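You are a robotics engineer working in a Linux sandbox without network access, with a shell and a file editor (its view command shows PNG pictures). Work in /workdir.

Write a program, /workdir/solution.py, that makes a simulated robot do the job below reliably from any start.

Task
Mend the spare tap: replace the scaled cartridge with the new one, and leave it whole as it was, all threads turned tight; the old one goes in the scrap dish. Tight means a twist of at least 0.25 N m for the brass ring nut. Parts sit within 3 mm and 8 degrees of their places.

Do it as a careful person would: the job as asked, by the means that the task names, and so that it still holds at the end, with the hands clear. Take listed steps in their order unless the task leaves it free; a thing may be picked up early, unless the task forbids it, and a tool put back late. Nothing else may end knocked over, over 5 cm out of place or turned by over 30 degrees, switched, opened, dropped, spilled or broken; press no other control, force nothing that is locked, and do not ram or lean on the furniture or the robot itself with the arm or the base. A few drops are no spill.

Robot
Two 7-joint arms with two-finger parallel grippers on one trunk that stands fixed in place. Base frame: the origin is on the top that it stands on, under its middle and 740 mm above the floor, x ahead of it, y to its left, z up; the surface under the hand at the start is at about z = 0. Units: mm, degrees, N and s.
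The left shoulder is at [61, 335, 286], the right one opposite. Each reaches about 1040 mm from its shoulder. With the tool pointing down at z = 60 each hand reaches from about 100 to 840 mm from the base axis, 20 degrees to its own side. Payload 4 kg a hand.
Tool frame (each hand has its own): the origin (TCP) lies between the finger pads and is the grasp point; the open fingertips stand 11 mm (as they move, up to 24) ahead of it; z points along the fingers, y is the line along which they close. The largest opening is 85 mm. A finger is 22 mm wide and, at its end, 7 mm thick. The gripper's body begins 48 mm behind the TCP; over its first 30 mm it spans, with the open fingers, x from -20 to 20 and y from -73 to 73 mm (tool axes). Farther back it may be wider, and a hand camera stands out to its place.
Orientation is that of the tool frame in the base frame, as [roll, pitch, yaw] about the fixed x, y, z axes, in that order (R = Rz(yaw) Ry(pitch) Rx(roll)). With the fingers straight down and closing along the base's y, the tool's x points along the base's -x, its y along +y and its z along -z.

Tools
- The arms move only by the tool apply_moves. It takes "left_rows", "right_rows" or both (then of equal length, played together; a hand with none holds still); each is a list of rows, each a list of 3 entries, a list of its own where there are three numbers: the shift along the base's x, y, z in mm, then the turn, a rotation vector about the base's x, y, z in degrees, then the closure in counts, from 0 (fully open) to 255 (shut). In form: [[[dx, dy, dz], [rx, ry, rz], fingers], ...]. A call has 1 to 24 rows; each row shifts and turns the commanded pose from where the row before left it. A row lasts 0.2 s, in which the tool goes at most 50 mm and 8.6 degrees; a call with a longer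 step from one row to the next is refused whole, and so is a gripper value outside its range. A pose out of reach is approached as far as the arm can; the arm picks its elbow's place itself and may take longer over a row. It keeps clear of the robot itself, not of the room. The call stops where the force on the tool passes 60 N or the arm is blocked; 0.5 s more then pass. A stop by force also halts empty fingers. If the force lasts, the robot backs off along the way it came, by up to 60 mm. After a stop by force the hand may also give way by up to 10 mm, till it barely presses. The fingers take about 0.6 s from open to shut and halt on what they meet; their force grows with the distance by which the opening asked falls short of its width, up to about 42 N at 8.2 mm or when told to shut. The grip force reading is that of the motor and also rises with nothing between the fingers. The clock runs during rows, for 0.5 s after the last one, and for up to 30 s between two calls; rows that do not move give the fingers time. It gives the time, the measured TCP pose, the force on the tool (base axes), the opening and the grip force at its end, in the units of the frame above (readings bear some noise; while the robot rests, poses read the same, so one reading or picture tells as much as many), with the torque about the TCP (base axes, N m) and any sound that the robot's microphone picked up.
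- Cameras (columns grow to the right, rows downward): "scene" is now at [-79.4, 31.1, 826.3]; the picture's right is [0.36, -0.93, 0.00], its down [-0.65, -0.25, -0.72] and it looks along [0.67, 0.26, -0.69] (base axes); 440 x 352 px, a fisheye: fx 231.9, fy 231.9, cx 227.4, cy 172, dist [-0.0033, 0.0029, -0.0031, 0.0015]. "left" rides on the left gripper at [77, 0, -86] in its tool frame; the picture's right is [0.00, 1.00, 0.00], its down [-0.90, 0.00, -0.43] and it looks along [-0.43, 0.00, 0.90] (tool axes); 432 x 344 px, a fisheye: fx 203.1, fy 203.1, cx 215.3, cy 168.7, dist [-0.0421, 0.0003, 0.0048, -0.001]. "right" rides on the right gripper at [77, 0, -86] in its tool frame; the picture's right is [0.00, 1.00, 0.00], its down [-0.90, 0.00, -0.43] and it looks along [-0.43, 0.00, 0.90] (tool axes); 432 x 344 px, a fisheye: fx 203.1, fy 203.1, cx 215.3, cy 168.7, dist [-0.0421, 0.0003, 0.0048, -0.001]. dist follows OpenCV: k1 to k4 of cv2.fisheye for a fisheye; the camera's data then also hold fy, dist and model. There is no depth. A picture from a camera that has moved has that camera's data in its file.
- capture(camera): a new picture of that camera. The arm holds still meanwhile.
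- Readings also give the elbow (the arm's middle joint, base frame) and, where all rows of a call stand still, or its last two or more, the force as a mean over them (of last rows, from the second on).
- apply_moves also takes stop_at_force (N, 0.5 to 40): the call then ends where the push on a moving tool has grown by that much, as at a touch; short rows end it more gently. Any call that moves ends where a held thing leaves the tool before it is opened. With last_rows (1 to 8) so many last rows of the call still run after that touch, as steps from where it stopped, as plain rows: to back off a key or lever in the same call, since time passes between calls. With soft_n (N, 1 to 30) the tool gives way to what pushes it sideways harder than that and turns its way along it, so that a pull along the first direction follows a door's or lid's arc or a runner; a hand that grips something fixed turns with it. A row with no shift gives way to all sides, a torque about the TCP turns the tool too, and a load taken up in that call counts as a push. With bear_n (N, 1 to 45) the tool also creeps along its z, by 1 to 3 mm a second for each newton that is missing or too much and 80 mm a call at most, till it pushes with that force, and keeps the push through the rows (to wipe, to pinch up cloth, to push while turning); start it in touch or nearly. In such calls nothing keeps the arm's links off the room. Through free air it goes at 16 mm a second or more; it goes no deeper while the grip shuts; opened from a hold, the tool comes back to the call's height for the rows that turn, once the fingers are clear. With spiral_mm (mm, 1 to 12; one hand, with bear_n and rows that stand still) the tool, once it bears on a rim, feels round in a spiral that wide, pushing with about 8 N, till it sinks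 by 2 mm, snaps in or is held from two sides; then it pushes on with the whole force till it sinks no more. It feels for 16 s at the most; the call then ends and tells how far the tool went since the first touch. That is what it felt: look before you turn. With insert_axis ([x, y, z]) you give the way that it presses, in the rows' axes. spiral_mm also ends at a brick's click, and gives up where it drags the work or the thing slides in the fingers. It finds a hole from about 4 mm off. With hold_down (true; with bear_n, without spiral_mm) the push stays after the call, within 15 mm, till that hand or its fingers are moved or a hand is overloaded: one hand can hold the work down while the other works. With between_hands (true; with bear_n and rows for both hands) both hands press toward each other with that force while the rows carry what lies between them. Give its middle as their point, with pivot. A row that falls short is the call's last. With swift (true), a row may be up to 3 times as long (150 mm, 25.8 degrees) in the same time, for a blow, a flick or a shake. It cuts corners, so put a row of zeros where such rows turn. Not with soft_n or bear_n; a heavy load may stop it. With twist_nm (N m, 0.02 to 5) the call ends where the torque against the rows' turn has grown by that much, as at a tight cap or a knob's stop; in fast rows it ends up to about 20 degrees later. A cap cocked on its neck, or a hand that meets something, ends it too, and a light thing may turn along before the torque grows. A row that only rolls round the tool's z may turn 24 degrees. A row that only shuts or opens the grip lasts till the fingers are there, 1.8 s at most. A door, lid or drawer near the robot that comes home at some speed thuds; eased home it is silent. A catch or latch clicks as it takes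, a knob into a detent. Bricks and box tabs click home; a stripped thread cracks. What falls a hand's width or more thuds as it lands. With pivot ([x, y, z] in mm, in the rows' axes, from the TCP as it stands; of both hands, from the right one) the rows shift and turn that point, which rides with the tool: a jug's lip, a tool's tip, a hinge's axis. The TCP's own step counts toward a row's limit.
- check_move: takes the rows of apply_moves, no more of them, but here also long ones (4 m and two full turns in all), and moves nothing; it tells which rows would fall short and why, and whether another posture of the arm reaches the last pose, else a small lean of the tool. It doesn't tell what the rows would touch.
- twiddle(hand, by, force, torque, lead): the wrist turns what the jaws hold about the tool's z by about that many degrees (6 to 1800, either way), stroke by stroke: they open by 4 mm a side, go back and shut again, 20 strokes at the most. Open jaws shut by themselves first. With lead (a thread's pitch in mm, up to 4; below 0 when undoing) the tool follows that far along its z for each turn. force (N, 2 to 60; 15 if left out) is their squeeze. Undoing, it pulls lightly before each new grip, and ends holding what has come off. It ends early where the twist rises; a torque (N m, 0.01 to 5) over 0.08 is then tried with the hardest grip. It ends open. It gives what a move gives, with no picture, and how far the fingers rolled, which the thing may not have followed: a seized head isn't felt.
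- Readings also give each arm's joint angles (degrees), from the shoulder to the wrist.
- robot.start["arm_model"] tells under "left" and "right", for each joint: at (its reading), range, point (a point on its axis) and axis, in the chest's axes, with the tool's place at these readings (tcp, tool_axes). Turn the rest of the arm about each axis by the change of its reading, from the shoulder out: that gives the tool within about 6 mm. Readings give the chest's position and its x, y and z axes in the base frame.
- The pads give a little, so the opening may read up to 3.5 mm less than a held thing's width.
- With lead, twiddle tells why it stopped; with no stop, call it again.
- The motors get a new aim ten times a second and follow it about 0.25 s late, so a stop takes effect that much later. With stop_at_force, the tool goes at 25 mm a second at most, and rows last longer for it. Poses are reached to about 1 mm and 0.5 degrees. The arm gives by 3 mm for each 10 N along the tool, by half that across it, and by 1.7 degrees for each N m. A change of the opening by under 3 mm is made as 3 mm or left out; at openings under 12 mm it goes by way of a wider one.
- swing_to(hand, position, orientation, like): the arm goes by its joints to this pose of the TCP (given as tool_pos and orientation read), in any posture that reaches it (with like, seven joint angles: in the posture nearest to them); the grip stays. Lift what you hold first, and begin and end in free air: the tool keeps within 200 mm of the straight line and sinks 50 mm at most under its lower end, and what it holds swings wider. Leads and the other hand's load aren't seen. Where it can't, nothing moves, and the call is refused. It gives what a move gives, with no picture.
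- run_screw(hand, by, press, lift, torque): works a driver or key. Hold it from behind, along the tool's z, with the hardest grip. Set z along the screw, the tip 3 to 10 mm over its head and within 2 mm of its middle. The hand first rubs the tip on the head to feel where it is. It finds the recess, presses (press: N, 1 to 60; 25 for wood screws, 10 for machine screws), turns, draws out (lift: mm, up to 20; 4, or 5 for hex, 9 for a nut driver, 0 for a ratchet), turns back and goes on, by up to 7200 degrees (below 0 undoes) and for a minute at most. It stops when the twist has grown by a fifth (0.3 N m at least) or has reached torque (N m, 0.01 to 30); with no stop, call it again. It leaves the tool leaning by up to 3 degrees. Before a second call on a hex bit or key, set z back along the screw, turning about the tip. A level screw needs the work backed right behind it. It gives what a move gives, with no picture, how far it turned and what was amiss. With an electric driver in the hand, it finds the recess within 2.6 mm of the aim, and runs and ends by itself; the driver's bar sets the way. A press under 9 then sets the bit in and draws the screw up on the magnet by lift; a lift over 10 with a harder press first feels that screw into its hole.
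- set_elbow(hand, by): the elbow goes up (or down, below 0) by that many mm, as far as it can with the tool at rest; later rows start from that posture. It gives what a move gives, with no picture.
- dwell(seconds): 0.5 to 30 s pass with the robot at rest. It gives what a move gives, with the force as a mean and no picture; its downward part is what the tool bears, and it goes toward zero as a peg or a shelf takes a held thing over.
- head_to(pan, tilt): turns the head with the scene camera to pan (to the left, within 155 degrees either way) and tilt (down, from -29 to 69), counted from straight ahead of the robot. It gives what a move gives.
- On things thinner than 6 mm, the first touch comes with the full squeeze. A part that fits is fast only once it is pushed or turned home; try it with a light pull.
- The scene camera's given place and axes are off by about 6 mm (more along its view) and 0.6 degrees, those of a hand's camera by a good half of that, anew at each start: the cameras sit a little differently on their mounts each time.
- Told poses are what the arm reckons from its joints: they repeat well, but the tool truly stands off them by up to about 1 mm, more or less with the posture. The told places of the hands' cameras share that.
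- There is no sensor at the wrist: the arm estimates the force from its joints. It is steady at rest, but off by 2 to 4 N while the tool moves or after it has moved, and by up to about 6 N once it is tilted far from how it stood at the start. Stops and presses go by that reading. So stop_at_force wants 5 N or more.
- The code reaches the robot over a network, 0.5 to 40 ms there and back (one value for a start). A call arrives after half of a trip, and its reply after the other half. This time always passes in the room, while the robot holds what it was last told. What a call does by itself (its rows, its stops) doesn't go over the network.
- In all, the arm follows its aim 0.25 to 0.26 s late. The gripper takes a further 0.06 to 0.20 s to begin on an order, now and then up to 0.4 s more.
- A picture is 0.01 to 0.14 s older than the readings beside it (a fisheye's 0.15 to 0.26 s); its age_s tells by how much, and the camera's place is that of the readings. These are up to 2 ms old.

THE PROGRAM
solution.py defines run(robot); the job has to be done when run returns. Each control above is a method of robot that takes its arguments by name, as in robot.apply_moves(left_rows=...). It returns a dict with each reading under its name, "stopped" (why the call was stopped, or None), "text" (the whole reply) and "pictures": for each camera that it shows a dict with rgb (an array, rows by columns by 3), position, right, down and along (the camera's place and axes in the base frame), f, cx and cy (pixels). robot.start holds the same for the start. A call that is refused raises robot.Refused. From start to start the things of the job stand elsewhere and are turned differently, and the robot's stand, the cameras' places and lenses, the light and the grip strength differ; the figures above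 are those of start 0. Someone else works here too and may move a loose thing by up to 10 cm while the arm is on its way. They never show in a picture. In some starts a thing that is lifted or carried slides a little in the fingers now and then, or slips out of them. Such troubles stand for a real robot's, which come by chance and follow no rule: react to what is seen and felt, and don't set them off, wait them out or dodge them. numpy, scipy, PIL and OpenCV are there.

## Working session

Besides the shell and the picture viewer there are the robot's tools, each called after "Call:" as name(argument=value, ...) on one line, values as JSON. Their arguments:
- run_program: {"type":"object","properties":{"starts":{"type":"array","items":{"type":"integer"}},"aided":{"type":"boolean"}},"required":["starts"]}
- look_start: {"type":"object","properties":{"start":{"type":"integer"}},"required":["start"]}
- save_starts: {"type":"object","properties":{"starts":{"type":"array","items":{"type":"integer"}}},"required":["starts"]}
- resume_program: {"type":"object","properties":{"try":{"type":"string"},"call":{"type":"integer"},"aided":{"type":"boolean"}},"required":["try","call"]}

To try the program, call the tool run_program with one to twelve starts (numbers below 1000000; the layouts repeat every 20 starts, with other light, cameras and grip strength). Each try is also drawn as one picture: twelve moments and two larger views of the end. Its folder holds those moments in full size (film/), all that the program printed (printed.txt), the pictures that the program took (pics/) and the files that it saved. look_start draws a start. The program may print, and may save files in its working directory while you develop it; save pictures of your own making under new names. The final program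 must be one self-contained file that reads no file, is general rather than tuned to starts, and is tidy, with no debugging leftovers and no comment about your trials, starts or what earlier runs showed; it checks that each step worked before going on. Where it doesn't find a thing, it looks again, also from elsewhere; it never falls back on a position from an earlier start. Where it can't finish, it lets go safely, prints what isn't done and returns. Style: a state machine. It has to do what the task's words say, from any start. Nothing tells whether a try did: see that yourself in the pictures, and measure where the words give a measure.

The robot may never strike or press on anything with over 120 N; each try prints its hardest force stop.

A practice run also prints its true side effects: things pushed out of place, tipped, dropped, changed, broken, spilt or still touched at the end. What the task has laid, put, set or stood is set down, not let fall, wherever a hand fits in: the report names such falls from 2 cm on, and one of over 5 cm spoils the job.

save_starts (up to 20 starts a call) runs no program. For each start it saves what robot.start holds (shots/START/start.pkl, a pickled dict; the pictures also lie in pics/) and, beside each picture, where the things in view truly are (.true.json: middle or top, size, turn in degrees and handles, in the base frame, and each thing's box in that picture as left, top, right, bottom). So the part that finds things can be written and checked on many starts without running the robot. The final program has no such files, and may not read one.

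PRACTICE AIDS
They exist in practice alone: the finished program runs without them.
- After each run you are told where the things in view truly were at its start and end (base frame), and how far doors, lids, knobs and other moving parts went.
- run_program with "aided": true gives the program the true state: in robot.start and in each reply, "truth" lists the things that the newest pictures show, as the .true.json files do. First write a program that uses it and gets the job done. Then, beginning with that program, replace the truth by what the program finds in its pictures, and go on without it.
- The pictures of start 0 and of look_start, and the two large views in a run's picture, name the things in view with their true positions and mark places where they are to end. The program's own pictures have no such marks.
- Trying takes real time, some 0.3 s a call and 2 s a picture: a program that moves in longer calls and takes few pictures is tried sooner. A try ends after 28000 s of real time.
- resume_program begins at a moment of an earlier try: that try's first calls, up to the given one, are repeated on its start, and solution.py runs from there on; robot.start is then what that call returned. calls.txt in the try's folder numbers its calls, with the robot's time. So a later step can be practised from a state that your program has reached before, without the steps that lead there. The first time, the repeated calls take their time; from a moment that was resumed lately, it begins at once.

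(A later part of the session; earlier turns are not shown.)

```bash
cd /workdir && cat src/a_head.py src/b_view.py src/c_tap.py
```

```text
"""Replace the cartridge of a mixer tap and put the tap together again.

The right hand does the work and looks with its own camera.  Lengths are in mm,
angles in degrees, and places in the base frame unless it says otherwise.
"""
import re
from collections import Counter
from contextlib import suppress
from dataclasses import dataclass, replace
from functools import cached_property

import cv2
import numpy as np
from scipy.optimize import least_squares
from scipy.spatial.transform import Rotation

UP = np.array([0.0, 0.0, 1.0])


class Trouble(Exception):
    """A step did not work out."""


def wrap(angle):
    return (angle + 180.0) % 360.0 - 180.0


def heading(angle):
    return np.array([np.cos(np.radians(angle)), np.sin(np.radians(angle)), 0.0])


def bearing(vector):
    return float(np.degrees(np.arctan2(vector[1], vector[0])))


def turn(axis, angle):
    return Rotation.from_euler(axis, angle, degrees=True).as_matrix()


def tool_axes(phi, tilt=0.0):
    """The tool pointing down with its camera toward phi, and its wrist leaning that way by tilt."""
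    return turn("z", phi + 180) @ turn("y", -tilt) @ np.diag([-1.0, 1.0, -1.0])


def at(place, z):
    return np.array([place[0], place[1], z], float)


def apart(a, b):
    return float(np.hypot(a[0] - b[0], a[1] - b[1]))


def ramp(value, zero, one):
    return np.clip((value - zero) / (one - zero), 0.0, 1.0)


# ---------------------------------------------------------------- pictures

WOOD = (0.26, 0.36)    # the table's log R/G and log G/B, which set the white balance


def blur(layer, sigma):
    return cv2.GaussianBlur(layer, (0, 0), sigma)


class View:
    """A fisheye picture with its camera's pose and its colour classes."""

    def __init__(self, picture, hand=None, mount=np.zeros(6)):
        self.rgb = picture["rgb"].astype(np.float32)
        self.focal = np.array([picture["f"], picture.get("fy", picture["f"])])
        self.middle = np.array([picture["cx"], picture["cy"]])
        self.dist = np.array(picture["dist"], float)
        self.told_place = np.array(picture["position"], float)
        u, _, vt = np.linalg.svd([picture["right"], picture["down"], picture["along"]])
        self.told_axes = u @ vt
        self.hand = hand
        self.remount(mount)

        smooth = blur(self.rgb, 0.7)
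        red, green, blue = np.moveaxis(np.log(smooth + 6.0), 2, 0)
        ruddy, sallow, light = red - green, green - blue, smooth.mean(axis=2)
        woody = (np.abs(ruddy - WOOD[0]) < 0.18) & (np.abs(sallow - WOOD[1]) < 0.18) & (np.abs(light - 115) < 70)
        self.wood_light = 130.0
        if woody.sum() > 3000:
            ruddy, sallow = (hue - np.median(hue[woody]) + usual for hue, usual in zip((ruddy, sallow), WOOD))
            self.wood_light = float(np.median(light[woody]))
        self.ruddy, self.sallow, self.light = ruddy.astype(np.float32), sallow.astype(np.float32), light
        ruddy, sallow = self.ruddy, self.sallow
        self.shade = np.log(light + 15.0)
        self.wood = ramp(ruddy, 0.06, 0.13) * ramp(ruddy, 0.56, 0.48) * ramp(sallow, 0.15, 0.22) * ramp(sallow, 0.62, 0.54)
        self.teal = ramp(ruddy, 0.05, -0.01) * ramp(sallow, -0.24, -0.16) * ramp(sallow, 0.14, 0.08) * ramp(light, 230, 200)
        self.red = ramp(ruddy - sallow, 0.2, 0.4)
        self.blue = ramp(sallow, 0.06, -0.12) * ramp(ruddy + sallow, 0.05, -0.2)
        self.brass = np.maximum(ramp(sallow, 0.46, 0.58), ramp(smooth[..., 1], 232, 246))
        palest = np.interp(light, [165, 250], [0.38, 0.125])    # the wood loses colour in a glare
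        self.grey = ramp((ruddy + sallow) / palest, 1.2, 0.8) * np.maximum(ramp(ruddy, -0.07, -0.01), ramp(light, 170, 200))
        self.grey += (0.5 - self.grey) * ramp(light, 45, 25)
        self.grey = np.minimum(self.grey, 0.5 + 0.5 * ramp(light / self.wood_light, 0.5, 0.7))

    @cached_property
    def mottled(self):
        """Brown like the wood, but deeper in colour, and spotted where the wood has a grain."""
        brown = cv2.erode(self.wood.astype(np.float32), np.ones((3, 3)))
        depth = self.ruddy + self.sallow
        depth = brown * (depth - blur(depth * brown, 30) / (blur(brown, 30) + 1e-4))
        dy, dx = np.gradient(blur(depth, 0.7) - blur(depth, 2.5))
        xx, xy, yy = (blur(brown * product, 2.5) for product in (dx * dx, dx * dy, dy * dy))
        spots = np.sqrt(np.maximum((xx + yy) / 2 - np.hypot((xx - yy) / 2, xy), 0))
        usual = np.median(spots[brown > 0.9]) if brown.max() > 0.9 else 1.0
        sign = cv2.morphologyEx(np.log(spots / usual + 0.5) + 7 * blur(depth, 1), cv2.MORPH_CLOSE, np.ones((9, 9)))
        enough = np.maximum(0.55 * cv2.dilate(blur(sign, 2), np.ones((15, 15))), 1.1)
        return (self.wood * ramp(sign - enough, 0.0, 0.4)).astype(np.float32)

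    def remount(self, mount):
        """Correct the told pose by a shift and a turn in the camera's own axes."""
        self.place = self.told_place + mount[:3] @ self.told_axes
        self.axes = cv2.Rodrigues(np.radians(mount[3:6]))[0] @ self.told_axes

    def project(self, points):
        ray = (points - self.place) @ self.axes.T
        side = np.hypot(ray[..., 0], ray[..., 1]) + 1e-9
        angle = np.arctan2(side, ray[..., 2])
        bent = angle * np.polyval(np.append(self.dist[::-1], 1.0), angle ** 2)
        return ray[..., :2] * (bent / side)[..., None] * self.focal + self.middle

    @staticmethod
    def pick(layer, pixels):
        flat = pixels.reshape(-1, 2).astype(np.float32)
        padded = np.pad(flat, ((0, -len(flat) % 256), (0, 0))).reshape(-1, 256, 2)
        values = cv2.remap(layer, padded, None, cv2.INTER_LINEAR)
        return values.reshape(-1, *layer.shape[2:])[:len(flat)].reshape(pixels.shape[:-1] + layer.shape[2:])

    def read(self, layer, points):
        return self.pick(layer, self.project(points))

    def shows(self, points):
        """Which points lie in the picture and are not behind the gripper."""
        pixels = self.project(points)
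        seen = (np.hypot(*np.moveaxis((pixels - self.middle) / self.focal, -1, 0)) < 1.02)
        seen &= (pixels > 4).all(-1) & (pixels < np.array(self.rgb.shape[1::-1]) - 5).all(-1)
        if self.hand is None:
            return seen
        tcp, axes, opening = self.hand
        eye = (self.place - tcp) @ axes
        ray = (points - self.place) @ axes
        for x in (-20.0, -12.0, 0.0, 12.0, 20.0):
            share = (x - eye[0]) / np.minimum(ray[..., 0], -1e-6)
            side = np.abs(eye[1] + share * ray[..., 1]) - opening / 2
            ahead = eye[2] + share * ray[..., 2]
            tip = fingertip(opening) + 3.0
            finger = (abs(x) < 15) & (ahead < tip) & (side > -2) & (side < 13 + 0.55 * (tip - ahead))
            links = (ahead < tip - 42) & (side > 0.6 * (ahead - tip + 42)) & (side < 45)
            palm = (ahead < -46) & (side < 45)
            seen &= ~((finger | links | palm) & (share < 1.0))
        return seen


def fingertip(opening):
    """How far the fingertips stand ahead of the TCP."""
    return float(np.interp(opening, [0, 35, 50, 62, 74, 85], [24, 23.6, 21.5, 19, 15.5, 11]))


class Grid:
    """Square cells on a level plane."""

    def __init__(self, low, high, cell):
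        self.low, self.cell = np.array(low[:2], float), cell
        x, y = (np.arange(low[i], high[i], cell) for i in (0, 1))
        self.xy = np.stack(np.meshgrid(x, y, indexing="ij"), -1)

    def points(self, z):
        return np.dstack([self.xy, np.full(self.xy.shape[:2], float(z))])

    def index(self, points):
        index = np.rint((points[..., :2] - self.low) / self.cell).astype(int)
        index = np.clip(index, 0, np.array(self.xy.shape[:2]) - 1)
        return index[..., 0], index[..., 1]

    def box(self, middle, yaw, size):
        return (np.abs((self.xy - middle[:2]) @ turn("z", yaw)[:2, :2]) <= np.array(size) / 2).all(axis=2)

    def disc(self, middle, radius):
        return np.linalg.norm(self.xy - middle[:2], axis=2) <= radius


TABLE = Grid((-40, -620), (720, 520), 4.0)


def morph(cells, operation, size):
    return cv2.morphologyEx(cells.astype(np.uint8), operation, np.ones((int(size / TABLE.cell) | 1,) * 2, np.uint8)) > 0


def rim_points(size, yaw, step, margin=0.0):
    """Points round a level rectangle about the origin, and their outward normals."""
    points, normals = [], []
    for quarter in range(4):
        out, along = heading(yaw + 90 * quarter), heading(yaw + 90 * quarter + 90)
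        half = size[1 - quarter % 2] / 2 - margin
        for offset in np.linspace(-half, half, int(2 * half / step) + 1):
            points.append(out * size[quarter % 2] / 2 + along * offset)
            normals.append(out)
    return np.array(points), np.array(normals)


def find_rectangle(inside, outside, size, gap):
    """The middle, yaw and score of the rectangle on TABLE that best parts two classes."""
    reach = int((np.hypot(*size) / 2 + gap) / TABLE.cell) + 2
    best = (0.0, None, 0.0)
    for yaw in np.arange(0.0, 180.0, 4.0):
        points, normals = rim_points(size, yaw, 6.0, 8.0)
        shares = []
        for layer, side in ((inside, -gap), (outside, gap)):
            kernel = np.zeros((2 * reach + 1,) * 2, np.float32)
            index = np.rint((points + side * normals)[:, :2] / TABLE.cell).astype(int) + reach
            np.add.at(kernel, tuple(index.T), 1.0 / len(points))
            shares.append(cv2.filter2D(layer.astype(np.float32), -1, kernel, borderType=cv2.BORDER_CONSTANT))
        score = blur(shares[0] * shares[1], 1.0)
        cell = np.unravel_index(score.argmax(), score.shape)
        if score[cell] > best[0]:
            best = (float(score[cell]), at(TABLE.xy[cell], 0), yaw)
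    return best


def table_layer(views, name, z):
    """The most that any of the views shows of a colour class on each cell of TABLE."""
    points = TABLE.points(z)
    return np.max([view.read(getattr(view, name), points) * view.shows(points) for view in views], axis=0)


# ---------------------------------------------------------------- the tap

PLATE_SIZE, PLATE_EDGE, PLATE_TOP, PLATE_OFFSET = (180.0, 140.0), 8.0, 12.0, 30.0
DOTS_HEIGHT, DOTS_APART = 154.3, 8.0


@dataclass
class Tap:
    """The foot of the tap's axis and the direction of its spout."""
    place: np.ndarray
    yaw: float

    def plate_middle(self):
        return self.place + PLATE_OFFSET * heading(self.yaw)

    def reversed(self):
        """The other pose that has its plate in the same place."""
        return Tap(2 * self.plate_middle() - self.place, self.yaw + 180)

    def outline(self, eye):
        """Points where the plate ends against the table for this eye, and their normals."""
        points, normals = rim_points(PLATE_SIZE, self.yaw, 5.0, 8.0)
        points = points + self.plate_middle()
        facing = ((eye - points) * normals).sum(axis=1) > 0
        return points + np.where(facing, 0.0, PLATE_EDGE)[:, None] * UP, normals

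    def hides(self, eye, points):
        """Which points the tap's body, spout or lever may cover."""
        hidden = np.zeros(points.shape[:-1], bool)
        along, across = heading(self.yaw), heading(self.yaw + 90)
        for z in np.arange(10.0, 175.0, 8.0):
            share = (z - eye[2]) / (points[..., 2] - eye[2])
            spot = eye + share[..., None] * (points - eye) - self.place
            u, v = spot @ along, spot @ across
            hidden |= np.hypot(u, v) < 31
            if 55 < z < 100 or z > 145:
                hidden |= (u > 0) & (u < (138 if z < 100 else 99)) & (np.abs(v) < 19)
        return hidden


def find_tap(views, like=0.0):
    """A rough pose of the tap, from its dark plate on the table, or None.

    Of the two ways that the spout may point, it is the one nearer to the yaw given.
    """
    score, middle, yaw = find_rectangle(table_layer(views, "teal", PLATE_EDGE), table_layer(views, "wood", 0), PLATE_SIZE, 8.0)
    yaw = like + wrap(2 * (yaw - like)) / 2
    return Tap(middle - PLATE_OFFSET * heading(yaw), yaw) if score > 0.25 else None


def dot_contrast(views, tap):
    """How plainly the handle's red and blue dots show over the axis of this pose."""
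    spots = Grid(tap.place - 8, tap.place + 9, 1.0).points(DOTS_HEIGHT)
    aside = DOTS_APART / 2 * heading(tap.yaw + 90)
    return sum((view.read(view.ruddy, spots - aside) - view.read(view.ruddy, spots + aside)).max() for view in views)


def plate_edges(view, tap, reach):
    """Where the plate's outline is seen: the points' numbers, their pixels and normals."""
    points, normals = tap.outline(view.place)
    pixels = view.project(points)
    tangent = view.project(points + np.cross(UP, normals)) - pixels
    across = tangent[:, ::-1] * [1, -1] / np.linalg.norm(tangent, axis=1)[:, None]
    across *= np.sign(((view.project(points + normals) - pixels) * across).sum(axis=1))[:, None]
    steps = np.arange(-reach - 4, reach + 4.01, 0.25)
    lines = pixels[:, None] + steps[:, None] * across[:, None]
    teal, wood = view.pick(view.teal, lines), view.pick(view.wood, lines)
    red = view.pick(view.rgb, lines) @ np.array([1.0, 0.0, -0.7], np.float32)
    slope = (red[:, 20:-12] - red[:, 12:-20]) * teal[:, :-32] * np.maximum(wood[:, 32:], 0.3)
    clear = np.ones(len(points), bool)
    for side in (-6.0, 6.0):
        clear &= view.shows(points + side * normals) & ~tap.hides(view.place, points + side * normals)
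    numbers, found = [], []
    for i in np.flatnonzero(clear & (slope.max(axis=1) > 5)):
        stretch = red[i, slope[i].argmax():][2:31]
        low, high = stretch[:3].mean(), stretch[-3:].mean()
        if high - low > 12:
            bright = np.clip((stretch - low) / (high - low), -0.1, 1.1)
            offset = steps[slope[i].argmax() + 30] + 0.125 - 0.25 * bright.sum()
            numbers.append(i)
            found.append(pixels[i] + offset * across[i])
    return numbers, np.reshape(found, (-1, 2)), across[numbers]


def fit_tap(views, tap, mount=None):
    """Refine the tap's pose on the plate's edges, and the camera's mount if one is given.

    Returns the pose, or None if the edges do not bear it out, and the mount.
    """
    state = np.concatenate([tap.place[:2], [tap.yaw, 0.0], [] if mount is None else mount])

    def pose(values):
        if mount is not None:
            for view in views:
                view.remount(values[4:])
        return Tap(at(values, 0), values[2])

    def misses(values, edges):
        guess = pose(values)
        return np.concatenate([
            ((view.project(guess.outline(view.place)[0][numbers]) - pixels) * across).sum(axis=1) + values[3]
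            for view, (numbers, pixels, across) in zip(views, edges)])

    def cost(values, edges):
        prior = values[3:] / np.array([0.5, 3, 3, 3, 0.4, 0.4, 0.4])[:len(values) - 3]
        return np.concatenate([misses(values, edges), 0.5 * prior])

    for reach in (9, 4, 2):
        edges = [plate_edges(view, pose(state), reach) for view in views]
        if sum(len(numbers) for numbers, _, _ in edges) < 20:
            return None, mount
        state = least_squares(cost, state, args=(edges,), loss="cauchy", f_scale=reach / 5, max_nfev=20).x
    fitting = np.abs(misses(state, edges)) < 0.8
    normals = rim_points(PLATE_SIZE, 0, 5.0, 8.0)[1][np.concatenate([numbers for numbers, _, _ in edges]).astype(int)]
    if np.abs(normals[fitting, :2]).sum(axis=0).min() < 8 * len(views) or fitting.mean() < 0.7:
        return None, mount
    return pose(state), (None if mount is None else state[4:])
```

```bash
cd /workdir && cat src/d_parts.py
```

```text
# ---------------------------------------------------------------- loose things

@dataclass(frozen=True)
class Part:
    name: str
    width: float    # of its round body
    length: float   # of that body
    height: float   # in all
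    hold: float     # the TCP's height over its foot
    seat: float     # its foot's height in the whole tap
    entered: float  # with its foot below this height it has found its way on
    crown: float    # the height, in the whole tap, at which the fingertips meet it
    span: float     # their opening for that


HANDLE = Part("handle", 48, 24, 36, 25, 131, 142, 156, 14)
DOME = Part("dome cover", 52, 38, 38, 32, 92, 108, 128.5, 30)
NUT = Part("ring nut", 47, 26, 26, 25, 96, 110, 122, 30)
OLD = Part("scaled cartridge", 35, 40, 66, 49.5, 80, 96, 146, 0)
NEW = Part("new cartridge", 35, 40, 66, 44, 80, 96, 146, 0)

THREAD_PITCH, THREAD_LENGTH = 1.5, 4.5
LEVER_LENGTH, LEVER_WIDTH, LEVER_TOP = 93.0, 22.0, 167.0
LEVER_GRIP = np.array([80.0, 0.0, 18.0])    # from the middle of the hub
DISH_SIZE, DISH_RIM, DISH_FLOOR = (130.0, 110.0), 25.0, 4.0


@dataclass
class Pose:
    """Where a part rests: the point under its body, its yaw, and its roll from upright about that yaw."""
    part: Part
    ground: np.ndarray
    yaw: float = 0.0
    roll: float = 0.0
    score: float = 1.0
    evidence: np.ndarray = None    # what the views so far say for each of its ways

    def ways(self):
        """The part in this place in each way that it may rest."""
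        return [replace(self, roll=roll, yaw=float(yaw)) for roll in LOOKS[self.part].marks
                for yaw in (range(0, 360, 15) if roll % 180 or self.part is HANDLE else [0])]

    @property
    def lying(self):
        return self.roll % 180 != 0

    @property
    def middle(self):
        return self.ground + UP * (self.part.width if self.lying else self.part.length) / 2

    @property
    def axes(self):
        propped = 0.0 if self.part is not HANDLE or self.roll == 0 else 9.0 if self.lying else -6.0
        return turn("z", self.yaw) @ turn("y", propped) @ turn("x", self.roll)

    def endwise(self, phi):
        """Whether jaws at this phi close along the axis of a lying part."""
        return self.lying and abs(heading(phi) @ heading(self.yaw)) > 0.7

    def thickness(self, phi):
        """What the jaws close on."""
        return self.part.width if not self.endwise(phi) else self.part.length if self.part is HANDLE else self.part.height

    @property
    def hold(self):
        """The TCP's height over the ground.  The old cartridge is taken low down, as its roll is hard to see."""
        return self.part.width / 2 + 10 if self.lying or self.part is OLD and self.ground[2] < OLD.seat else self.part.hold

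    @property
    def top(self):
        return self.ground[2] + (self.part.width if self.lying else self.part.height)

    def grip(self, phi, tilt):
        """Where the TCP goes to hold the part with the tool at these angles."""
        thickness = self.thickness(phi)
        middle = self.points(UP * thickness / 2) if self.endwise(phi) else self.middle
        depth = self.ground[2] + self.hold - self.middle[2]
        return middle - max(depth, fingertip(thickness) - 6 if tilt else 0) * tool_axes(phi, tilt)[:, 2]

    def matches(self, other):
        """Whether a grip that suits one pose suits the other."""
        turned = abs(wrap(self.yaw - other.yaw)) if self.lying or self.part is HANDLE else 0.0
        return self.roll == other.roll and turned < 20 and apart(self.ground, other.ground) < 12

    def points(self, local):
        """Points given from the part's foot in its own axes."""
        return self.middle + (local - UP * self.part.length / 2) @ self.axes.T


@dataclass
class Grip:
    """A way to take a part from the table."""
    phi: float
    tilt: float = 0.0
    slack: float = 30.0     # by how much the jaws open wider than the part
    second: float = None    # the roll to a second grip that centres the part; None for a makeshift grip

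    def opening(self, pose):
        return min(pose.thickness(self.phi) + self.slack, 85.0)

    def likeness(self, other):
        steps = [wrap(2 * (self.phi - other.phi)) / 60, (self.tilt - other.tilt) / 30, (self.slack - other.slack) / 20]
        return float(np.exp(-np.sum(np.square(steps))))


@dataclass
class Dish:
    place: np.ndarray
    yaw: float


def find_dish(views):
    """The red dish, or None."""
    red = table_layer(views, "red", DISH_RIM - 5)
    score, middle, yaw = find_rectangle(red, 1.0 - red, DISH_SIZE, 9.0)
    return Dish(at(middle, DISH_FLOOR), yaw) if score > 0.35 else None


def holds_something(view, dish):
    """Whether a patch of the dish's floor is covered."""
    points = TABLE.points(DISH_FLOOR + 12)[TABLE.box(dish.place, dish.yaw, np.array(DISH_SIZE) - 40)]
    return (view.read(view.red, points) < 0.3).sum() * TABLE.cell ** 2 > 400


def ring(radius, z):
    return np.array([radius * heading(angle) + z * UP for angle in range(0, 360, 12)])


def lathe(*profile):
    """Points on a turned surface, from its (radius, height) profile going up the outside, with their normals."""
    points, normals = [], []
    for (r0, z0), (r1, z1) in zip(profile, profile[1:]):
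        points += [ring(r0, z0), ring(r1, z1)]
        normals += [ring(z1 - z0, r0 - r1) / np.hypot(r1 - r0, z1 - z0)] * 2
    return np.concatenate(points), np.concatenate(normals)


@dataclass
class Looks:
    """What tells a part in a picture."""
    colour: str         # a colour class of View
    marks: dict         # for each roll that it can rest in: a layer of View, points where it is high and where low
    body: tuple         # from lathe
    extras: tuple = ()  # more convex pieces in that colour
    holes: tuple = ()   # convex pieces that may show any colour
    mirror: bool = False


LEVER = np.array([(x, y, z + rise) for x, z in ((22, 15), (LEVER_LENGTH, 30)) for y in (-11, 11) for rise in (0, 5)], float)
HUB = lathe((0, 0), (24, 0), (24, 18), (22, 21), (14, 23), (0, 24))
CAP = lathe((0, 0), (26, 0), (26, 27), (23, 33), (13, 38))
CARTRIDGE = lathe((0, 0), (17.5, 0), (17.5, 40), (0, 40))
STEM = (np.vstack([ring(12, 40), ring(12, 48)]), np.vstack([ring(4.5, 48), ring(4.5, 66)]))
DOTS = ("ruddy", ring(0.8, 23.3) + [0, -DOTS_APART / 2, 0], ring(0.8, 23.3) + [0, DOTS_APART / 2, 0])
CAP_HOLE, NUT_HOLE = ("shade", ring(16, 37), ring(10, 38)), (ring(15, 26), ring(10, 26))
PALE_STEM = ("grey", np.vstack([ring(7, 46), ring(2, 57)])[::2], ring(15, 30))
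LOOKS = {
    HANDLE: Looks("grey", {0: DOTS, 90: None, 180: None, 270: None}, HUB, (LEVER,), mirror=True),
    DOME: Looks("grey", {0: CAP_HOLE, 90: None, 180: CAP_HOLE}, CAP, holes=(ring(14, 38),), mirror=True),
    NUT: Looks("brass", {0: ("shade", *NUT_HOLE), 90: None, 180: ("brass", *NUT_HOLE)},
               lathe((0, 0), (23.5, 0), (23.5, 26), (0, 26)), holes=(ring(13.5, 26),)),
    OLD: Looks("mottled", {0: None, 90: None}, CARTRIDGE, STEM),
    NEW: Looks("blue", {0: PALE_STEM, 90: PALE_STEM}, CARTRIDGE, holes=STEM),
}


def colour_at(view, part, points, floor):
    """How much these points show of a part's colour.  The plate's rim and shadows are grey too, but dimmer than chrome."""
    colour = view.read(getattr(view, LOOKS[part].colour), points)
    if LOOKS[part].mirror:
        plate = morph(floor == PLATE_TOP, cv2.MORPH_DILATE, 20)[TABLE.index(points)]
        colour[plate] *= ramp(view.read(view.light, points)[plate] / view.wood_light, 0.6, 0.9)
    return colour


class Patch:
    """A piece of a picture laid on a level plane, where a part's outline is tried against its colour."""

    LEVEL, RADIUS, CELL, RIM = 20.0, 135.0, 1.25, 11.0
    TRUST = 0.15    # the most that earlier knowledge adds to a score

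    def __init__(self, view, part, middle, hidden, floor):
        self.view, self.looks = view, LOOKS[part]
        self.grid = Grid(middle - self.RADIUS, middle + self.RADIUS, self.CELL)
        points = self.grid.points(self.LEVEL)
        seen = view.shows(points) & ~hidden[TABLE.index(points)]
        colour = colour_at(view, part, points, floor)
        self.shown, self.inside, self.outside = (np.where(seen, colour, np.float32(unseen)) for unseen in (0, 0.65, 0.15))

    def paint(self, pieces, rim=0.0):
        """A mask of what these convex pieces cover, and of a rim round them."""
        eye, mask = self.view.place, np.zeros(self.inside.shape, np.uint8)
        for piece in pieces:
            flat = eye + (piece - eye) * ((self.LEVEL - eye[2]) / (piece[:, 2:] - eye[2]))
            hull = cv2.convexHull(np.rint((flat[:, :2] - self.grid.low)[:, ::-1] * 16 / self.CELL).astype(np.int32))
            cv2.fillConvexPoly(mask, hull, 1, cv2.LINE_8, 4)
            if rim:
                cv2.polylines(mask, [hull], True, 1, int(2 * rim / self.CELL), cv2.LINE_8, 4)
        return mask

    def cover(self, pose):
        """Masks of where the part would show its colour in this pose, and of its surroundings."""
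        looks = self.looks
        body = pose.points(looks.body[0])
        if looks.mirror:    # where chrome mirrors the table it looks like the table
            normals, rays = looks.body[1] @ pose.axes.T, body - self.view.place
            facing = (rays * normals).sum(axis=1)
            upward = rays[:, 2] - 2 * facing * normals[:, 2] > -0.25 * np.linalg.norm(rays, axis=1)
            body = body[(facing < 0) & (upward | (looks.body[1][:, 2] < -0.9))]
        pieces = [body] + [pose.points(piece) for piece in looks.extras]
        cover, holes = self.paint(pieces), self.paint([pose.points(piece) for piece in looks.holes])
        return cover if pose.lying else cover & ~holes, self.paint(pieces, self.RIM) & ~cover & ~holes

    def score(self, pose):
        """How well this pose explains the picture, from 0 to 1."""
        cover, around = self.cover(pose)
        marked = 0.4
        if self.looks.marks[pose.roll]:
            layer, *spots = self.looks.marks[pose.roll]
            high, low = self.view.read(getattr(self.view, layer), pose.points(np.array(spots)))
            marked = float(np.tanh(np.maximum(high - low, 0) / 0.4).mean())
        outline = cv2.mean(self.inside, cover)[0] * (1 - cv2.mean(self.outside, around)[0]) ** 2
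        return outline * ramp(cv2.mean(self.shown, cover)[0], 0.05, 0.35) * (0.7 + 0.3 * marked)

    def refine(self, pose, steps, spin=0.0):
        """Shift the pose while its score grows, and turn it by spin degrees for each mm of a step."""
        best = self.score(pose)
        moves = [(heading(angle), 0.0) for angle in range(0, 360, 90)]
        if spin and (pose.lying or pose.part is HANDLE):
            moves += [(np.zeros(3), spin), (np.zeros(3), -spin)]
        for step in steps:
            for _ in range(4):
                tries = [replace(pose, ground=pose.ground + step * shift, yaw=pose.yaw + step * turned) for shift, turned in moves]
                scores = [self.score(other) for other in tries]
                if max(scores) <= best:
                    break
                best, pose = max(scores), tries[np.argmax(scores)]
        return replace(pose, score=best)

    def sight(self, seed, expected):
        """The pose near the seed that best suits this picture and, if it lies as expected, what was known before."""
        poses = [self.refine(way, (5, 2.5)) for way in seed.ways()]
        bonus = np.zeros(len(poses))
        if expected:
            known = expected.evidence
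            if known is None:
                known = np.array([expected.matches(way) for way in expected.ways()], float)
            bonus = np.maximum(self.TRUST + 0.8 * (known - known.max()), 0)
            bonus *= [apart(pose.ground, expected.ground) < 12 for pose in poses]
        for roll in self.looks.marks:
            k = np.argmax(bonus + [pose.score - (pose.roll != roll) for pose in poses])
            poses[k] = self.refine(poses[k], (2.5, 1.2, 0.6), 2.0)
        evidence = bonus + [pose.score for pose in poses]
        best = poses[evidence.argmax()]
        return replace(best, score=evidence.max(), evidence=evidence)


def blobs(view, part, hidden, within, floor):
    """Places on the table where the part's colour stands out from what is around it."""
    points = TABLE.points(Patch.LEVEL)
    colour = colour_at(view, part, points, floor) * (view.shows(points) & ~hidden)
    spread = part.width / 4 / TABLE.cell
    peak = (blur(colour, 1.2 * spread) - 1.5 * blur(colour, 3 * spread)) * within
    for _ in range(4):
        cell = np.unravel_index(peak.argmax(), peak.shape)
        if peak[cell] < 0.03:
            return
        yield points[cell]
        peak[TABLE.disc(points[cell], 30)] = 0


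def find_poses(view, part, hidden, within, floor, expected=None):
    """The poses of a part that the picture may show, with their scores.

    hidden, within and floor are layers on TABLE: what something else covers in this view,
    where to look, and how high a part would rest.
    """
    seeds = [expected] if expected else []
    for blob in blobs(view, part, hidden, within, floor):
        rise = floor[TABLE.index(blob)] + part.width / 2 - Patch.LEVEL
        ground = at(blob + (view.place - blob) * rise / (view.place[2] - Patch.LEVEL), floor[TABLE.index(blob)])
        if not expected or apart(ground, expected.ground) > 10:
            seeds.append(Pose(part, ground))
    return [Patch(view, part, seed.ground, hidden, floor).sight(seed, expected) for seed in seeds]


def changed(view, before):
    """The cells of TABLE near which two views from the same place differ."""
    points = TABLE.points(Patch.LEVEL)
    steps = [view.read(getattr(view, name), points) - before.read(getattr(before, name), points)
             for name in ("shade", "ruddy", "sallow")]
    change = sum(np.abs(step - blur(step, 10)) for step in steps)
    return blur(change, 2.5) > 0.1
```

```bash
cd /workdir && cat src/e_room.py src/f_hand.py
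```

```text
# ---------------------------------------------------------------- room for the hand

SHOULDER = np.array([61.0, -335.0, 286.0])
MIRROR = np.array([1.0, -1.0, 1.0])
WRIST_BACK, WRIST_NEAR, WRIST_FAR = 310.0, 270.0, 700.0
WRIST_OUT = -410.0    # the y beyond which a leaning hand would bring its elbow to the wall
ROLL_RANGE = 140.0
TRAVEL, WALL = 215.0, 900.0
LEAFLET_WIDTH, LEAFLET_TOP, BOARD_TOP = 420.0, 265.0, 8.0


def outward(place):
    return np.degrees(np.arctan2(place[..., 1] - SHOULDER[1], place[..., 0] - SHOULDER[0]))


def unwound(phi, place):
    """The same direction, counted as the wrist can roll to it at this place."""
    return outward(place) + wrap(phi - outward(place))


def in_reach(places, phi, tilt=0.0):
    wrist = places - WRIST_BACK * tool_axes(phi, tilt)[:, 2]
    span = np.linalg.norm(wrist - SHOULDER, axis=-1)
    off_wall = wrist[..., 1] > np.minimum(places[..., 1] - 25, WRIST_OUT)
    return (span > WRIST_NEAR) & (span < WRIST_FAR) & (np.abs(wrap(phi - outward(wrist))) < ROLL_RANGE) & off_wall


def hand_points(opening):
    """Points on the outside of the gripper, its camera and the wrist, in tool axes."""
    half, tip = opening / 2, fingertip(opening - 25)
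    rings = [(11, half, tip), (11, half + 9, tip), (11, half + 16, -10), (20, half + 31, -35), (20, 73, -60)]
    points = [(sx * x, sy * y, z) for x, y, z in rings for sx in (-1, 1) for sy in (-1, 1)]
    points += [(x, y, -50) for x in (-20, 20) for y in (-36, 0, 36)]
    points += [(x, y, -78) for x in (55, 80, 108) for y in (-25, 0, 25)]
    points += [(*(55 * heading(angle)[:2]), z) for z in range(-80, -380, -30) for angle in range(0, 360, 45)]
    return np.array(points, float)


def bare_in(view):
    """Which cells of TABLE this view shows, and which of them look like the wood around them."""
    points = TABLE.points(0)
    seen = view.shows(points)
    wood = (view.read(view.wood, points) > 0.5) & seen
    ruddy = view.read(view.ruddy, points)
    usual = ruddy
    for _ in range(2):
        weight = (wood & (ruddy > usual - 0.04)).astype(np.float32)
        usual = blur(ruddy * weight, 20) / (blur(weight, 20) + 1e-4)
    bare = wood & (ruddy > usual - 0.075)
    return seen, morph(bare | ~seen, cv2.MORPH_ERODE, 12) & seen


def distance_from(cells):
    """How far each cell is from these; below zero inside them."""
    outside, inside = (cv2.distanceTransform(side.astype(np.uint8), cv2.DIST_L2, 5) for side in (~cells, cells))
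    return np.clip(outside - inside, -100, 100) * TABLE.cell


def leaflet_height(views, bare, tap):
    """How high the leaflet stands on each cell of TABLE.  It is a printed tent that faces the robot."""
    plate = TABLE.box(tap.plate_middle(), tap.yaw, np.array(PLATE_SIZE) + 30)
    printed = morph(morph((table_layer(views, "teal", 0) > 0.5) & ~plate, cv2.MORPH_OPEN, 20), cv2.MORPH_DILATE, 200)
    score, middle, yaw = find_rectangle(printed & ~bare & ~plate, bare | plate, (80.0, LEAFLET_WIDTH), 10.0)
    if score < 0.25:
        return np.zeros(bare.shape)
    depth, side = np.moveaxis((TABLE.xy - middle[:2]) @ turn("z", wrap(2 * yaw) / 2)[:2, :2], 2, 0)
    covered = (depth > -50) & (np.abs(side) < LEAFLET_WIDTH / 2 + 80) & morph(~bare, cv2.MORPH_DILATE, 16)
    return covered * np.minimum(30 + 2.8 * (depth + 50), LEAFLET_TOP)


class Table:
    """Where the table is bare, where a part would rest on a board, and how high the scenery stands.

    All beyond the table's edges is taken for a wall.
    """

    def __init__(self, views, tap):
        seen, bare = np.sum([bare_in(view) for view in views], axis=0)
        self.bare = morph(cv2.medianBlur((bare >= np.maximum(0.5 * seen, 1)).astype(np.uint8), 3), cv2.MORPH_OPEN, 20)
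        self.floor = BOARD_TOP * (morph(morph(~self.bare, cv2.MORPH_OPEN, 64), cv2.MORPH_DILATE, 24) & ~self.bare)
        self.floor[TABLE.box(tap.plate_middle(), tap.yaw, PLATE_SIZE)] = PLATE_TOP
        self.height = leaflet_height(views, self.bare, tap)
        inside = np.pad(np.outer(self.bare.sum(axis=1) > 20, self.bare.sum(axis=0) > 12)[1:-1, 1:-1], 1)
        self.height[morph(~inside, cv2.MORPH_DILATE, 48)] = WALL
        for column in (SHOULDER, SHOULDER * MIRROR, np.zeros(2)):
            self.height[TABLE.box(column, 0, (130, 130))] = WALL


class Room:
    """How high things stand on the table, and how far the hand keeps from them."""

    LEVELS = np.array([0.0, 12.0, 22.0, 45.0, 75.0, 110.0, 150.0, 200.0, 270.0])
    CLUTTER = 20.0    # the height taken for whatever is not known to be bare

    def __init__(self, table, tap, dish, poses):
        self.height = np.maximum(table.height, self.CLUTTER * ~table.bare)
        for pose in poses:
            part = pose.part
            size = (part.width, part.height if pose.lying else part.width)
            self.add(TABLE.box(pose.points(UP * part.height / 2), pose.yaw, size), max(part.height, part.width) + 8)
            if part is HANDLE:
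                self.add(TABLE.box(pose.ground + LEVER_LENGTH / 2 * heading(pose.yaw), pose.yaw, (LEVER_LENGTH, 24)), 36)
        self.tap, self.screens = tap, self.height.copy()
        self.add(TABLE.box(tap.plate_middle(), tap.yaw, PLATE_SIZE), PLATE_TOP)
        self.add(TABLE.box(tap.place + 70 * heading(tap.yaw), tap.yaw, (140, 38)), 98)
        self.add(TABLE.disc(tap.place, 30), 148)
        whole, bottom = (TABLE.box(dish.place, dish.yaw, np.array(DISH_SIZE) - less) for less in (-4, 20))
        self.add(whole, DISH_FLOOR)
        self.add(whole & ~bottom, DISH_RIM)
        self.gaps = np.dstack([distance_from(self.height > level) for level in self.LEVELS])

    def add(self, cells, height):
        self.height[cells] = np.maximum(self.height[cells], height)

    def hidden_from(self, eye, clear=None):
        """The cells of TABLE on which something stands between this eye and a loose part.

        Round a place known to be clear, only the tap counts.
        """
        points = TABLE.points(Patch.LEVEL)
        hidden = np.zeros(points.shape[:2], bool)
        for z in np.arange(36.0, min(eye[2] - 20, 270), 10.0):
            hidden |= self.screens[TABLE.index(points + (eye - points) * (z - Patch.LEVEL) / (eye[2] - Patch.LEVEL))] >= z
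        if clear is not None:
            hidden &= ~TABLE.disc(clear, 30)
        return hidden | self.tap.hides(eye, points)

    def gap(self, points):
        """The least level distance of these points from what stands as high as they do."""
        level = np.maximum(np.searchsorted(self.LEVELS, points[..., 2]) - 1, 0)
        return self.gaps[(*TABLE.index(points), level)].min(axis=-1)

    def hand_gap(self, places, phi, tilt, opening, over=0.0):
        """That distance for the hand at these places, from things over a height; -100 where the arm does not reach."""
        points = places[..., None, :] + hand_points(opening) @ tool_axes(phi, tilt).T
        gap = self.gap(np.maximum(points, [-np.inf, -np.inf, over]))
        above = places * [1, 1, 0] + TRAVEL * UP
        return np.where(in_reach(places, phi, tilt) & in_reach(above, phi, tilt), np.minimum(gap, 35.0), -100.0)

    def grip_worth(self, pose, grip):
        """How good a grip is: by the room for the hand, above all from solid things, and by how plain it is."""
        place = pose.grip(grip.phi, grip.tilt)
        stages = [(grip.phi, grip.opening(pose))]
        if grip.second:
            stages += [(grip.phi + share * grip.second, pose.part.width + 16) for share in (0.5, 1)]
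        solid, every = (min(float(self.hand_gap(place, phi, grip.tilt, opening, over)) for phi, opening in stages)
                        for over in (self.CLUTTER + 3, 0))
        worth = min(solid, 12) + 0.1 * solid + 0.4 * np.clip(every, 0, 10)
        worth -= 0.02 * abs(wrap(grip.phi - outward(place))) + 0.2 * abs(grip.tilt) + 0.2 * (Grip.slack - grip.slack)
        if grip.second is not None:
            return worth + (20 if solid > 2 else -20)
        return worth - 5 * pose.endwise(grip.phi)

    def free_spots(self, pose, facing, tilts, near):
        """Places on the table to set a held part down, each with a phi, the best first.

        The part's yaw is phi + facing.  The hand needs room there at each of the
        tilts, and room to take the part up again from above.
        """
        part = pose.part
        spots = TABLE.points(0)[::3, ::3].reshape(-1, 3)
        around = self.gap(spots[:, None]) - part.width / 2
        spots, around = spots[around > 12], around[around > 12]
        way = near + np.linspace(0, 1, 12)[:, None] * (spots[:, None] - near)
        detour = np.minimum(self.gap(way * [1, 1, 0] + 160 * UP) - 45, 25)
        worth = np.minimum(around, 55) + detour - 0.04 * np.linalg.norm((spots - near)[:, :2], axis=1)
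        worth -= 0.3 * np.maximum(330 - np.linalg.norm((spots - SHOULDER * MIRROR)[:, :2], axis=1), 0)
        worth -= 0.25 * np.maximum(SHOULDER[1] - spots[:, 1], 0)
        grips, choices = spots + pose.hold * UP, []
        for phi in np.arange(0.0, 360.0, 15.0):
            across = phi + 90 * pose.endwise(pose.yaw - facing)
            again = [phi + facing + 180] if part is HANDLE else [across] if pose.lying else [phi, phi + 90]
            room = np.min([self.hand_gap(grips, phi, tilt, part.width + 16) for tilt in tilts]
                          + [self.hand_gap(grips, side, 0, part.width + 30) for side in again], axis=0)
            if part is HANDLE:
                lever = np.array([50.0, 75.0, 100.0])[:, None] * heading(phi + facing)
                room = np.minimum(room, self.gap(spots[:, None] + lever) - 12)
            total = worth + 2 * room - 0.03 * np.abs(wrap(again[0] - outward(spots)))
            choices += [(total[i], spots[i], phi) for i in np.argsort(-total)[:40:8] if room[i] > (8 if any(tilts) else 3)]
        return [(spot, phi) for _, spot, phi in sorted(choices, key=lambda choice: -choice[0])[:30]]

# ---------------------------------------------------------------- the hands

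STILL = (np.zeros(3), np.zeros(3))
ELBOW_OUT, ELBOW_LIMIT = -400.0, -530.0    # the y at which the elbow is raised, and which it is not to pass
HOME, HOME_JOINTS = np.array([350.0, -135.0, 440.0]), [34, 6, 0, 76, 0, 98, 146]


def hand_state(reply, side):
    axes = Rotation.from_euler("xyz", reply[side + "_orientation"], degrees=True).as_matrix()
    return np.array(reply[side + "_tool_pos"], float), axes, reply[side + "_grip_width"]


def leg(start, end, count):
    """Even (shift, turn) steps from one (place, phi, tilt) to another."""
    frames = [tool_axes(*angles) for angles in np.linspace(start[1:], end[1:], count + 1)]
    return [((end[0] - start[0]) / count, Rotation.from_matrix(after @ before.T).as_rotvec(degrees=True))
            for before, after in zip(frames, frames[1:])]


class Hand:
    """One arm: it moves, grips, feels and looks."""

    def __init__(self, robot, side):
        self.robot, self.side = robot, side
        self.mount = np.zeros(6)
        self.closure = 0
        self.loaded = False
        self.tilt = 0.0
        place, wrist = np.array(robot.start[side + "_tool_pos"]), robot.start[side + "_joint angles"][6]
        self.phi = outward(place) + wrist if side == "right" else -outward(place * MIRROR) - wrist
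        self.take_in(robot.start)

    def take_in(self, reply):
        self.place, self.axes, self.opening = hand_state(reply, self.side)
        if self.axes[2, 2] < -0.3:
            self.phi += wrap(bearing(self.axes[:, 1]) + 90 - self.phi)
        self.twist, self.elbow = reply[self.side + "_ft_torque"][2], reply[self.side + "_elbow"]

    def rows(self, steps):
        return {self.side + "_rows": [[shift.tolist(), spin.tolist(), self.closure] for shift, spin in steps]}

    def play(self, steps, **guard):
        """Run (shift, turn) steps.  Tells whether a guard stopped them."""
        while steps:
            count = 24 if guard else self.mind_elbow(steps[:24])
            batch, steps = steps[:count], steps[count:]
            reply = self.robot.apply_moves(**self.rows(batch), **guard)
            self.phi += sum(spin[2] for _, spin in batch) / 2
            self.take_in(reply)
            stopped = reply["stopped"] or ""
            if self.loaded and (self.opening < 4 or "left the tool" in stopped):
                self.loaded = False
                raise Trouble("the part slipped out of the fingers")
            if "left the tool" in stopped:
                done = re.search(r"row (\d+)", stopped)
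                steps = batch[max(int(done[1]), 1) if done else 1:] + steps
            elif stopped and not guard:
                raise Trouble(f"the arm was stopped: {stopped}")
            elif stopped:
                return True
        return False

    def mind_elbow(self, steps):
        """Keep the elbow off the wall on the right.  Tells how many of these steps may be run at a time."""
        if self.elbow[1] < ELBOW_OUT and any(shift.any() or spin.any() for shift, spin in steps):
            with suppress(self.robot.Refused):
                self.take_in(self.robot.set_elbow(hand=self.side, by=300))
        drift = np.cumsum([np.abs(shift) @ [0.3, 0.7, 0.3] + np.abs(spin) @ [9.0, 9.0, 1.0] for shift, spin in steps])
        return int((drift <= max(self.elbow[1] - ELBOW_LIMIT, drift[0])).sum())

    def reaches(self, *poses):
        """Whether the arm can pass these (place, phi, tilt) one after the other."""
        poses = [(self.place, self.phi, self.tilt), *poses]
        steps = [step for start, end in zip(poses, poses[1:]) for step in leg(start, end, 3)]
        return "fall short" not in self.robot.check_move(**self.rows(steps))["text"]

    def rest(self, rows=2, **guard):
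        return self.play([STILL] * rows, **guard)

    def slide(self, shift, step=10.0, settle=2, **guard):
        count = int(np.ceil(np.linalg.norm(shift) / step))
        return self.play([(shift / count, np.zeros(3))] * count + [STILL] * settle, **guard)

    def nudge(self, rise, step=4.0, **guard):
        return self.slide(rise * UP, step, 0, **guard)

    def roll(self, angle, step=8.0, **guard):
        """Turn about the tool's own axis; positive is anticlockwise as seen from the wrist."""
        count = max(1, int(np.ceil(abs(angle) / step)))
        axis = UP if self.tilt == 0 else -self.axes[:, 2]
        return self.play([(np.zeros(3), axis * angle / count)] * count, **guard)

    def go(self, place, phi=None, tilt=None, step=40.0, settle=2):
        """Go straight to a pose, from free air."""
        phi = self.phi if phi is None else phi
        self.tilt = self.tilt if tilt is None else tilt
        for _ in range(2):
            start = (self.place, self.phi, np.degrees(np.arctan2(-self.axes[:, 2] @ heading(self.phi), -self.axes[2, 2])))
            askew = Rotation.from_matrix(tool_axes(*start[1:]) @ self.axes.T).as_rotvec(degrees=True)
            swing = np.hypot(phi - self.phi, self.tilt - start[2]) + np.linalg.norm(askew)
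            count = int(np.ceil(max(np.linalg.norm(place - self.place) / step, swing / 7.5, 1)))
            spread = min(int(np.linalg.norm(askew)) + 1, count)
            self.play([(shift, spin + askew / spread * (k < spread))
                       for k, (shift, spin) in enumerate(leg(start, (place, phi, self.tilt), count))] + [STILL] * settle)
            self.phi = phi + wrap(self.phi - phi) if self.tilt > -70 else phi
            if np.linalg.norm(place - self.place) < 8:
                return
        raise Trouble("the arm cannot reach its aim")

    def go_home(self):
        """Swing high over the table into the posture from which all of it is best reached."""
        place, phi = (HOME, 180.0) if self.side == "right" else (HOME * MIRROR, -180.0)
        self.rise(350)
        with suppress(self.robot.Refused):
            reply = self.robot.swing_to(hand=self.side, position=place.tolist(), orientation=[180, 0, 180], like=HOME_JOINTS)
            self.phi, self.tilt = phi, 0.0
            self.take_in(reply)

    def rise(self, z=TRAVEL):
        if self.place[2] < z - 3:
            self.go(at(self.place, z), step=25.0, settle=0)

    def travel(self, place, phi, tilt=0.0):
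        """Go to a pose over the top of everything on the table, upright where the arm's reach allows."""
        self.rise()
        above, phi = at(place, max(place[2], TRAVEL)), unwound(phi, place)
        for leaning, upright in ((self.tilt, (self.place, self.phi, 0.0)), (tilt, (above, phi, 0.0))):
            if leaning and in_reach(*upright) and self.reaches(upright):
                self.go(*upright, settle=0)
        self.go(above, phi, tilt)
        if place[2] < TRAVEL:
            self.go(place, step=25.0)

    def lower(self, z, step=2.0, force=6.0):
        """Go down to z, or until something holds the hand up there.  Tells whether it did."""
        last = np.inf
        while self.place[2] > z + 0.5:
            if not self.nudge(z - self.place[2], step, stop_at_force=force):
                return False
            if self.place[2] > last - 1.5:
                return True
            last = self.place[2]
        return last < np.inf

    def open(self, width):
        self.loaded = False
        self.closure = int(np.clip(round(3 * (85.1 - width)), 0, 255))
        self.rest(1)

    def grip(self, width, more=2.2):
        """Shut the fingers.  Tells whether they met something of this width, or up to so much more."""
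        self.closure = 255
        self.rest(1)
        return -3.0 < self.opening - width < more

    def look(self):
        picture = self.robot.capture(camera=self.side)["pictures"][self.side]
        return View(picture, (self.place, self.axes, self.opening), self.mount)
```

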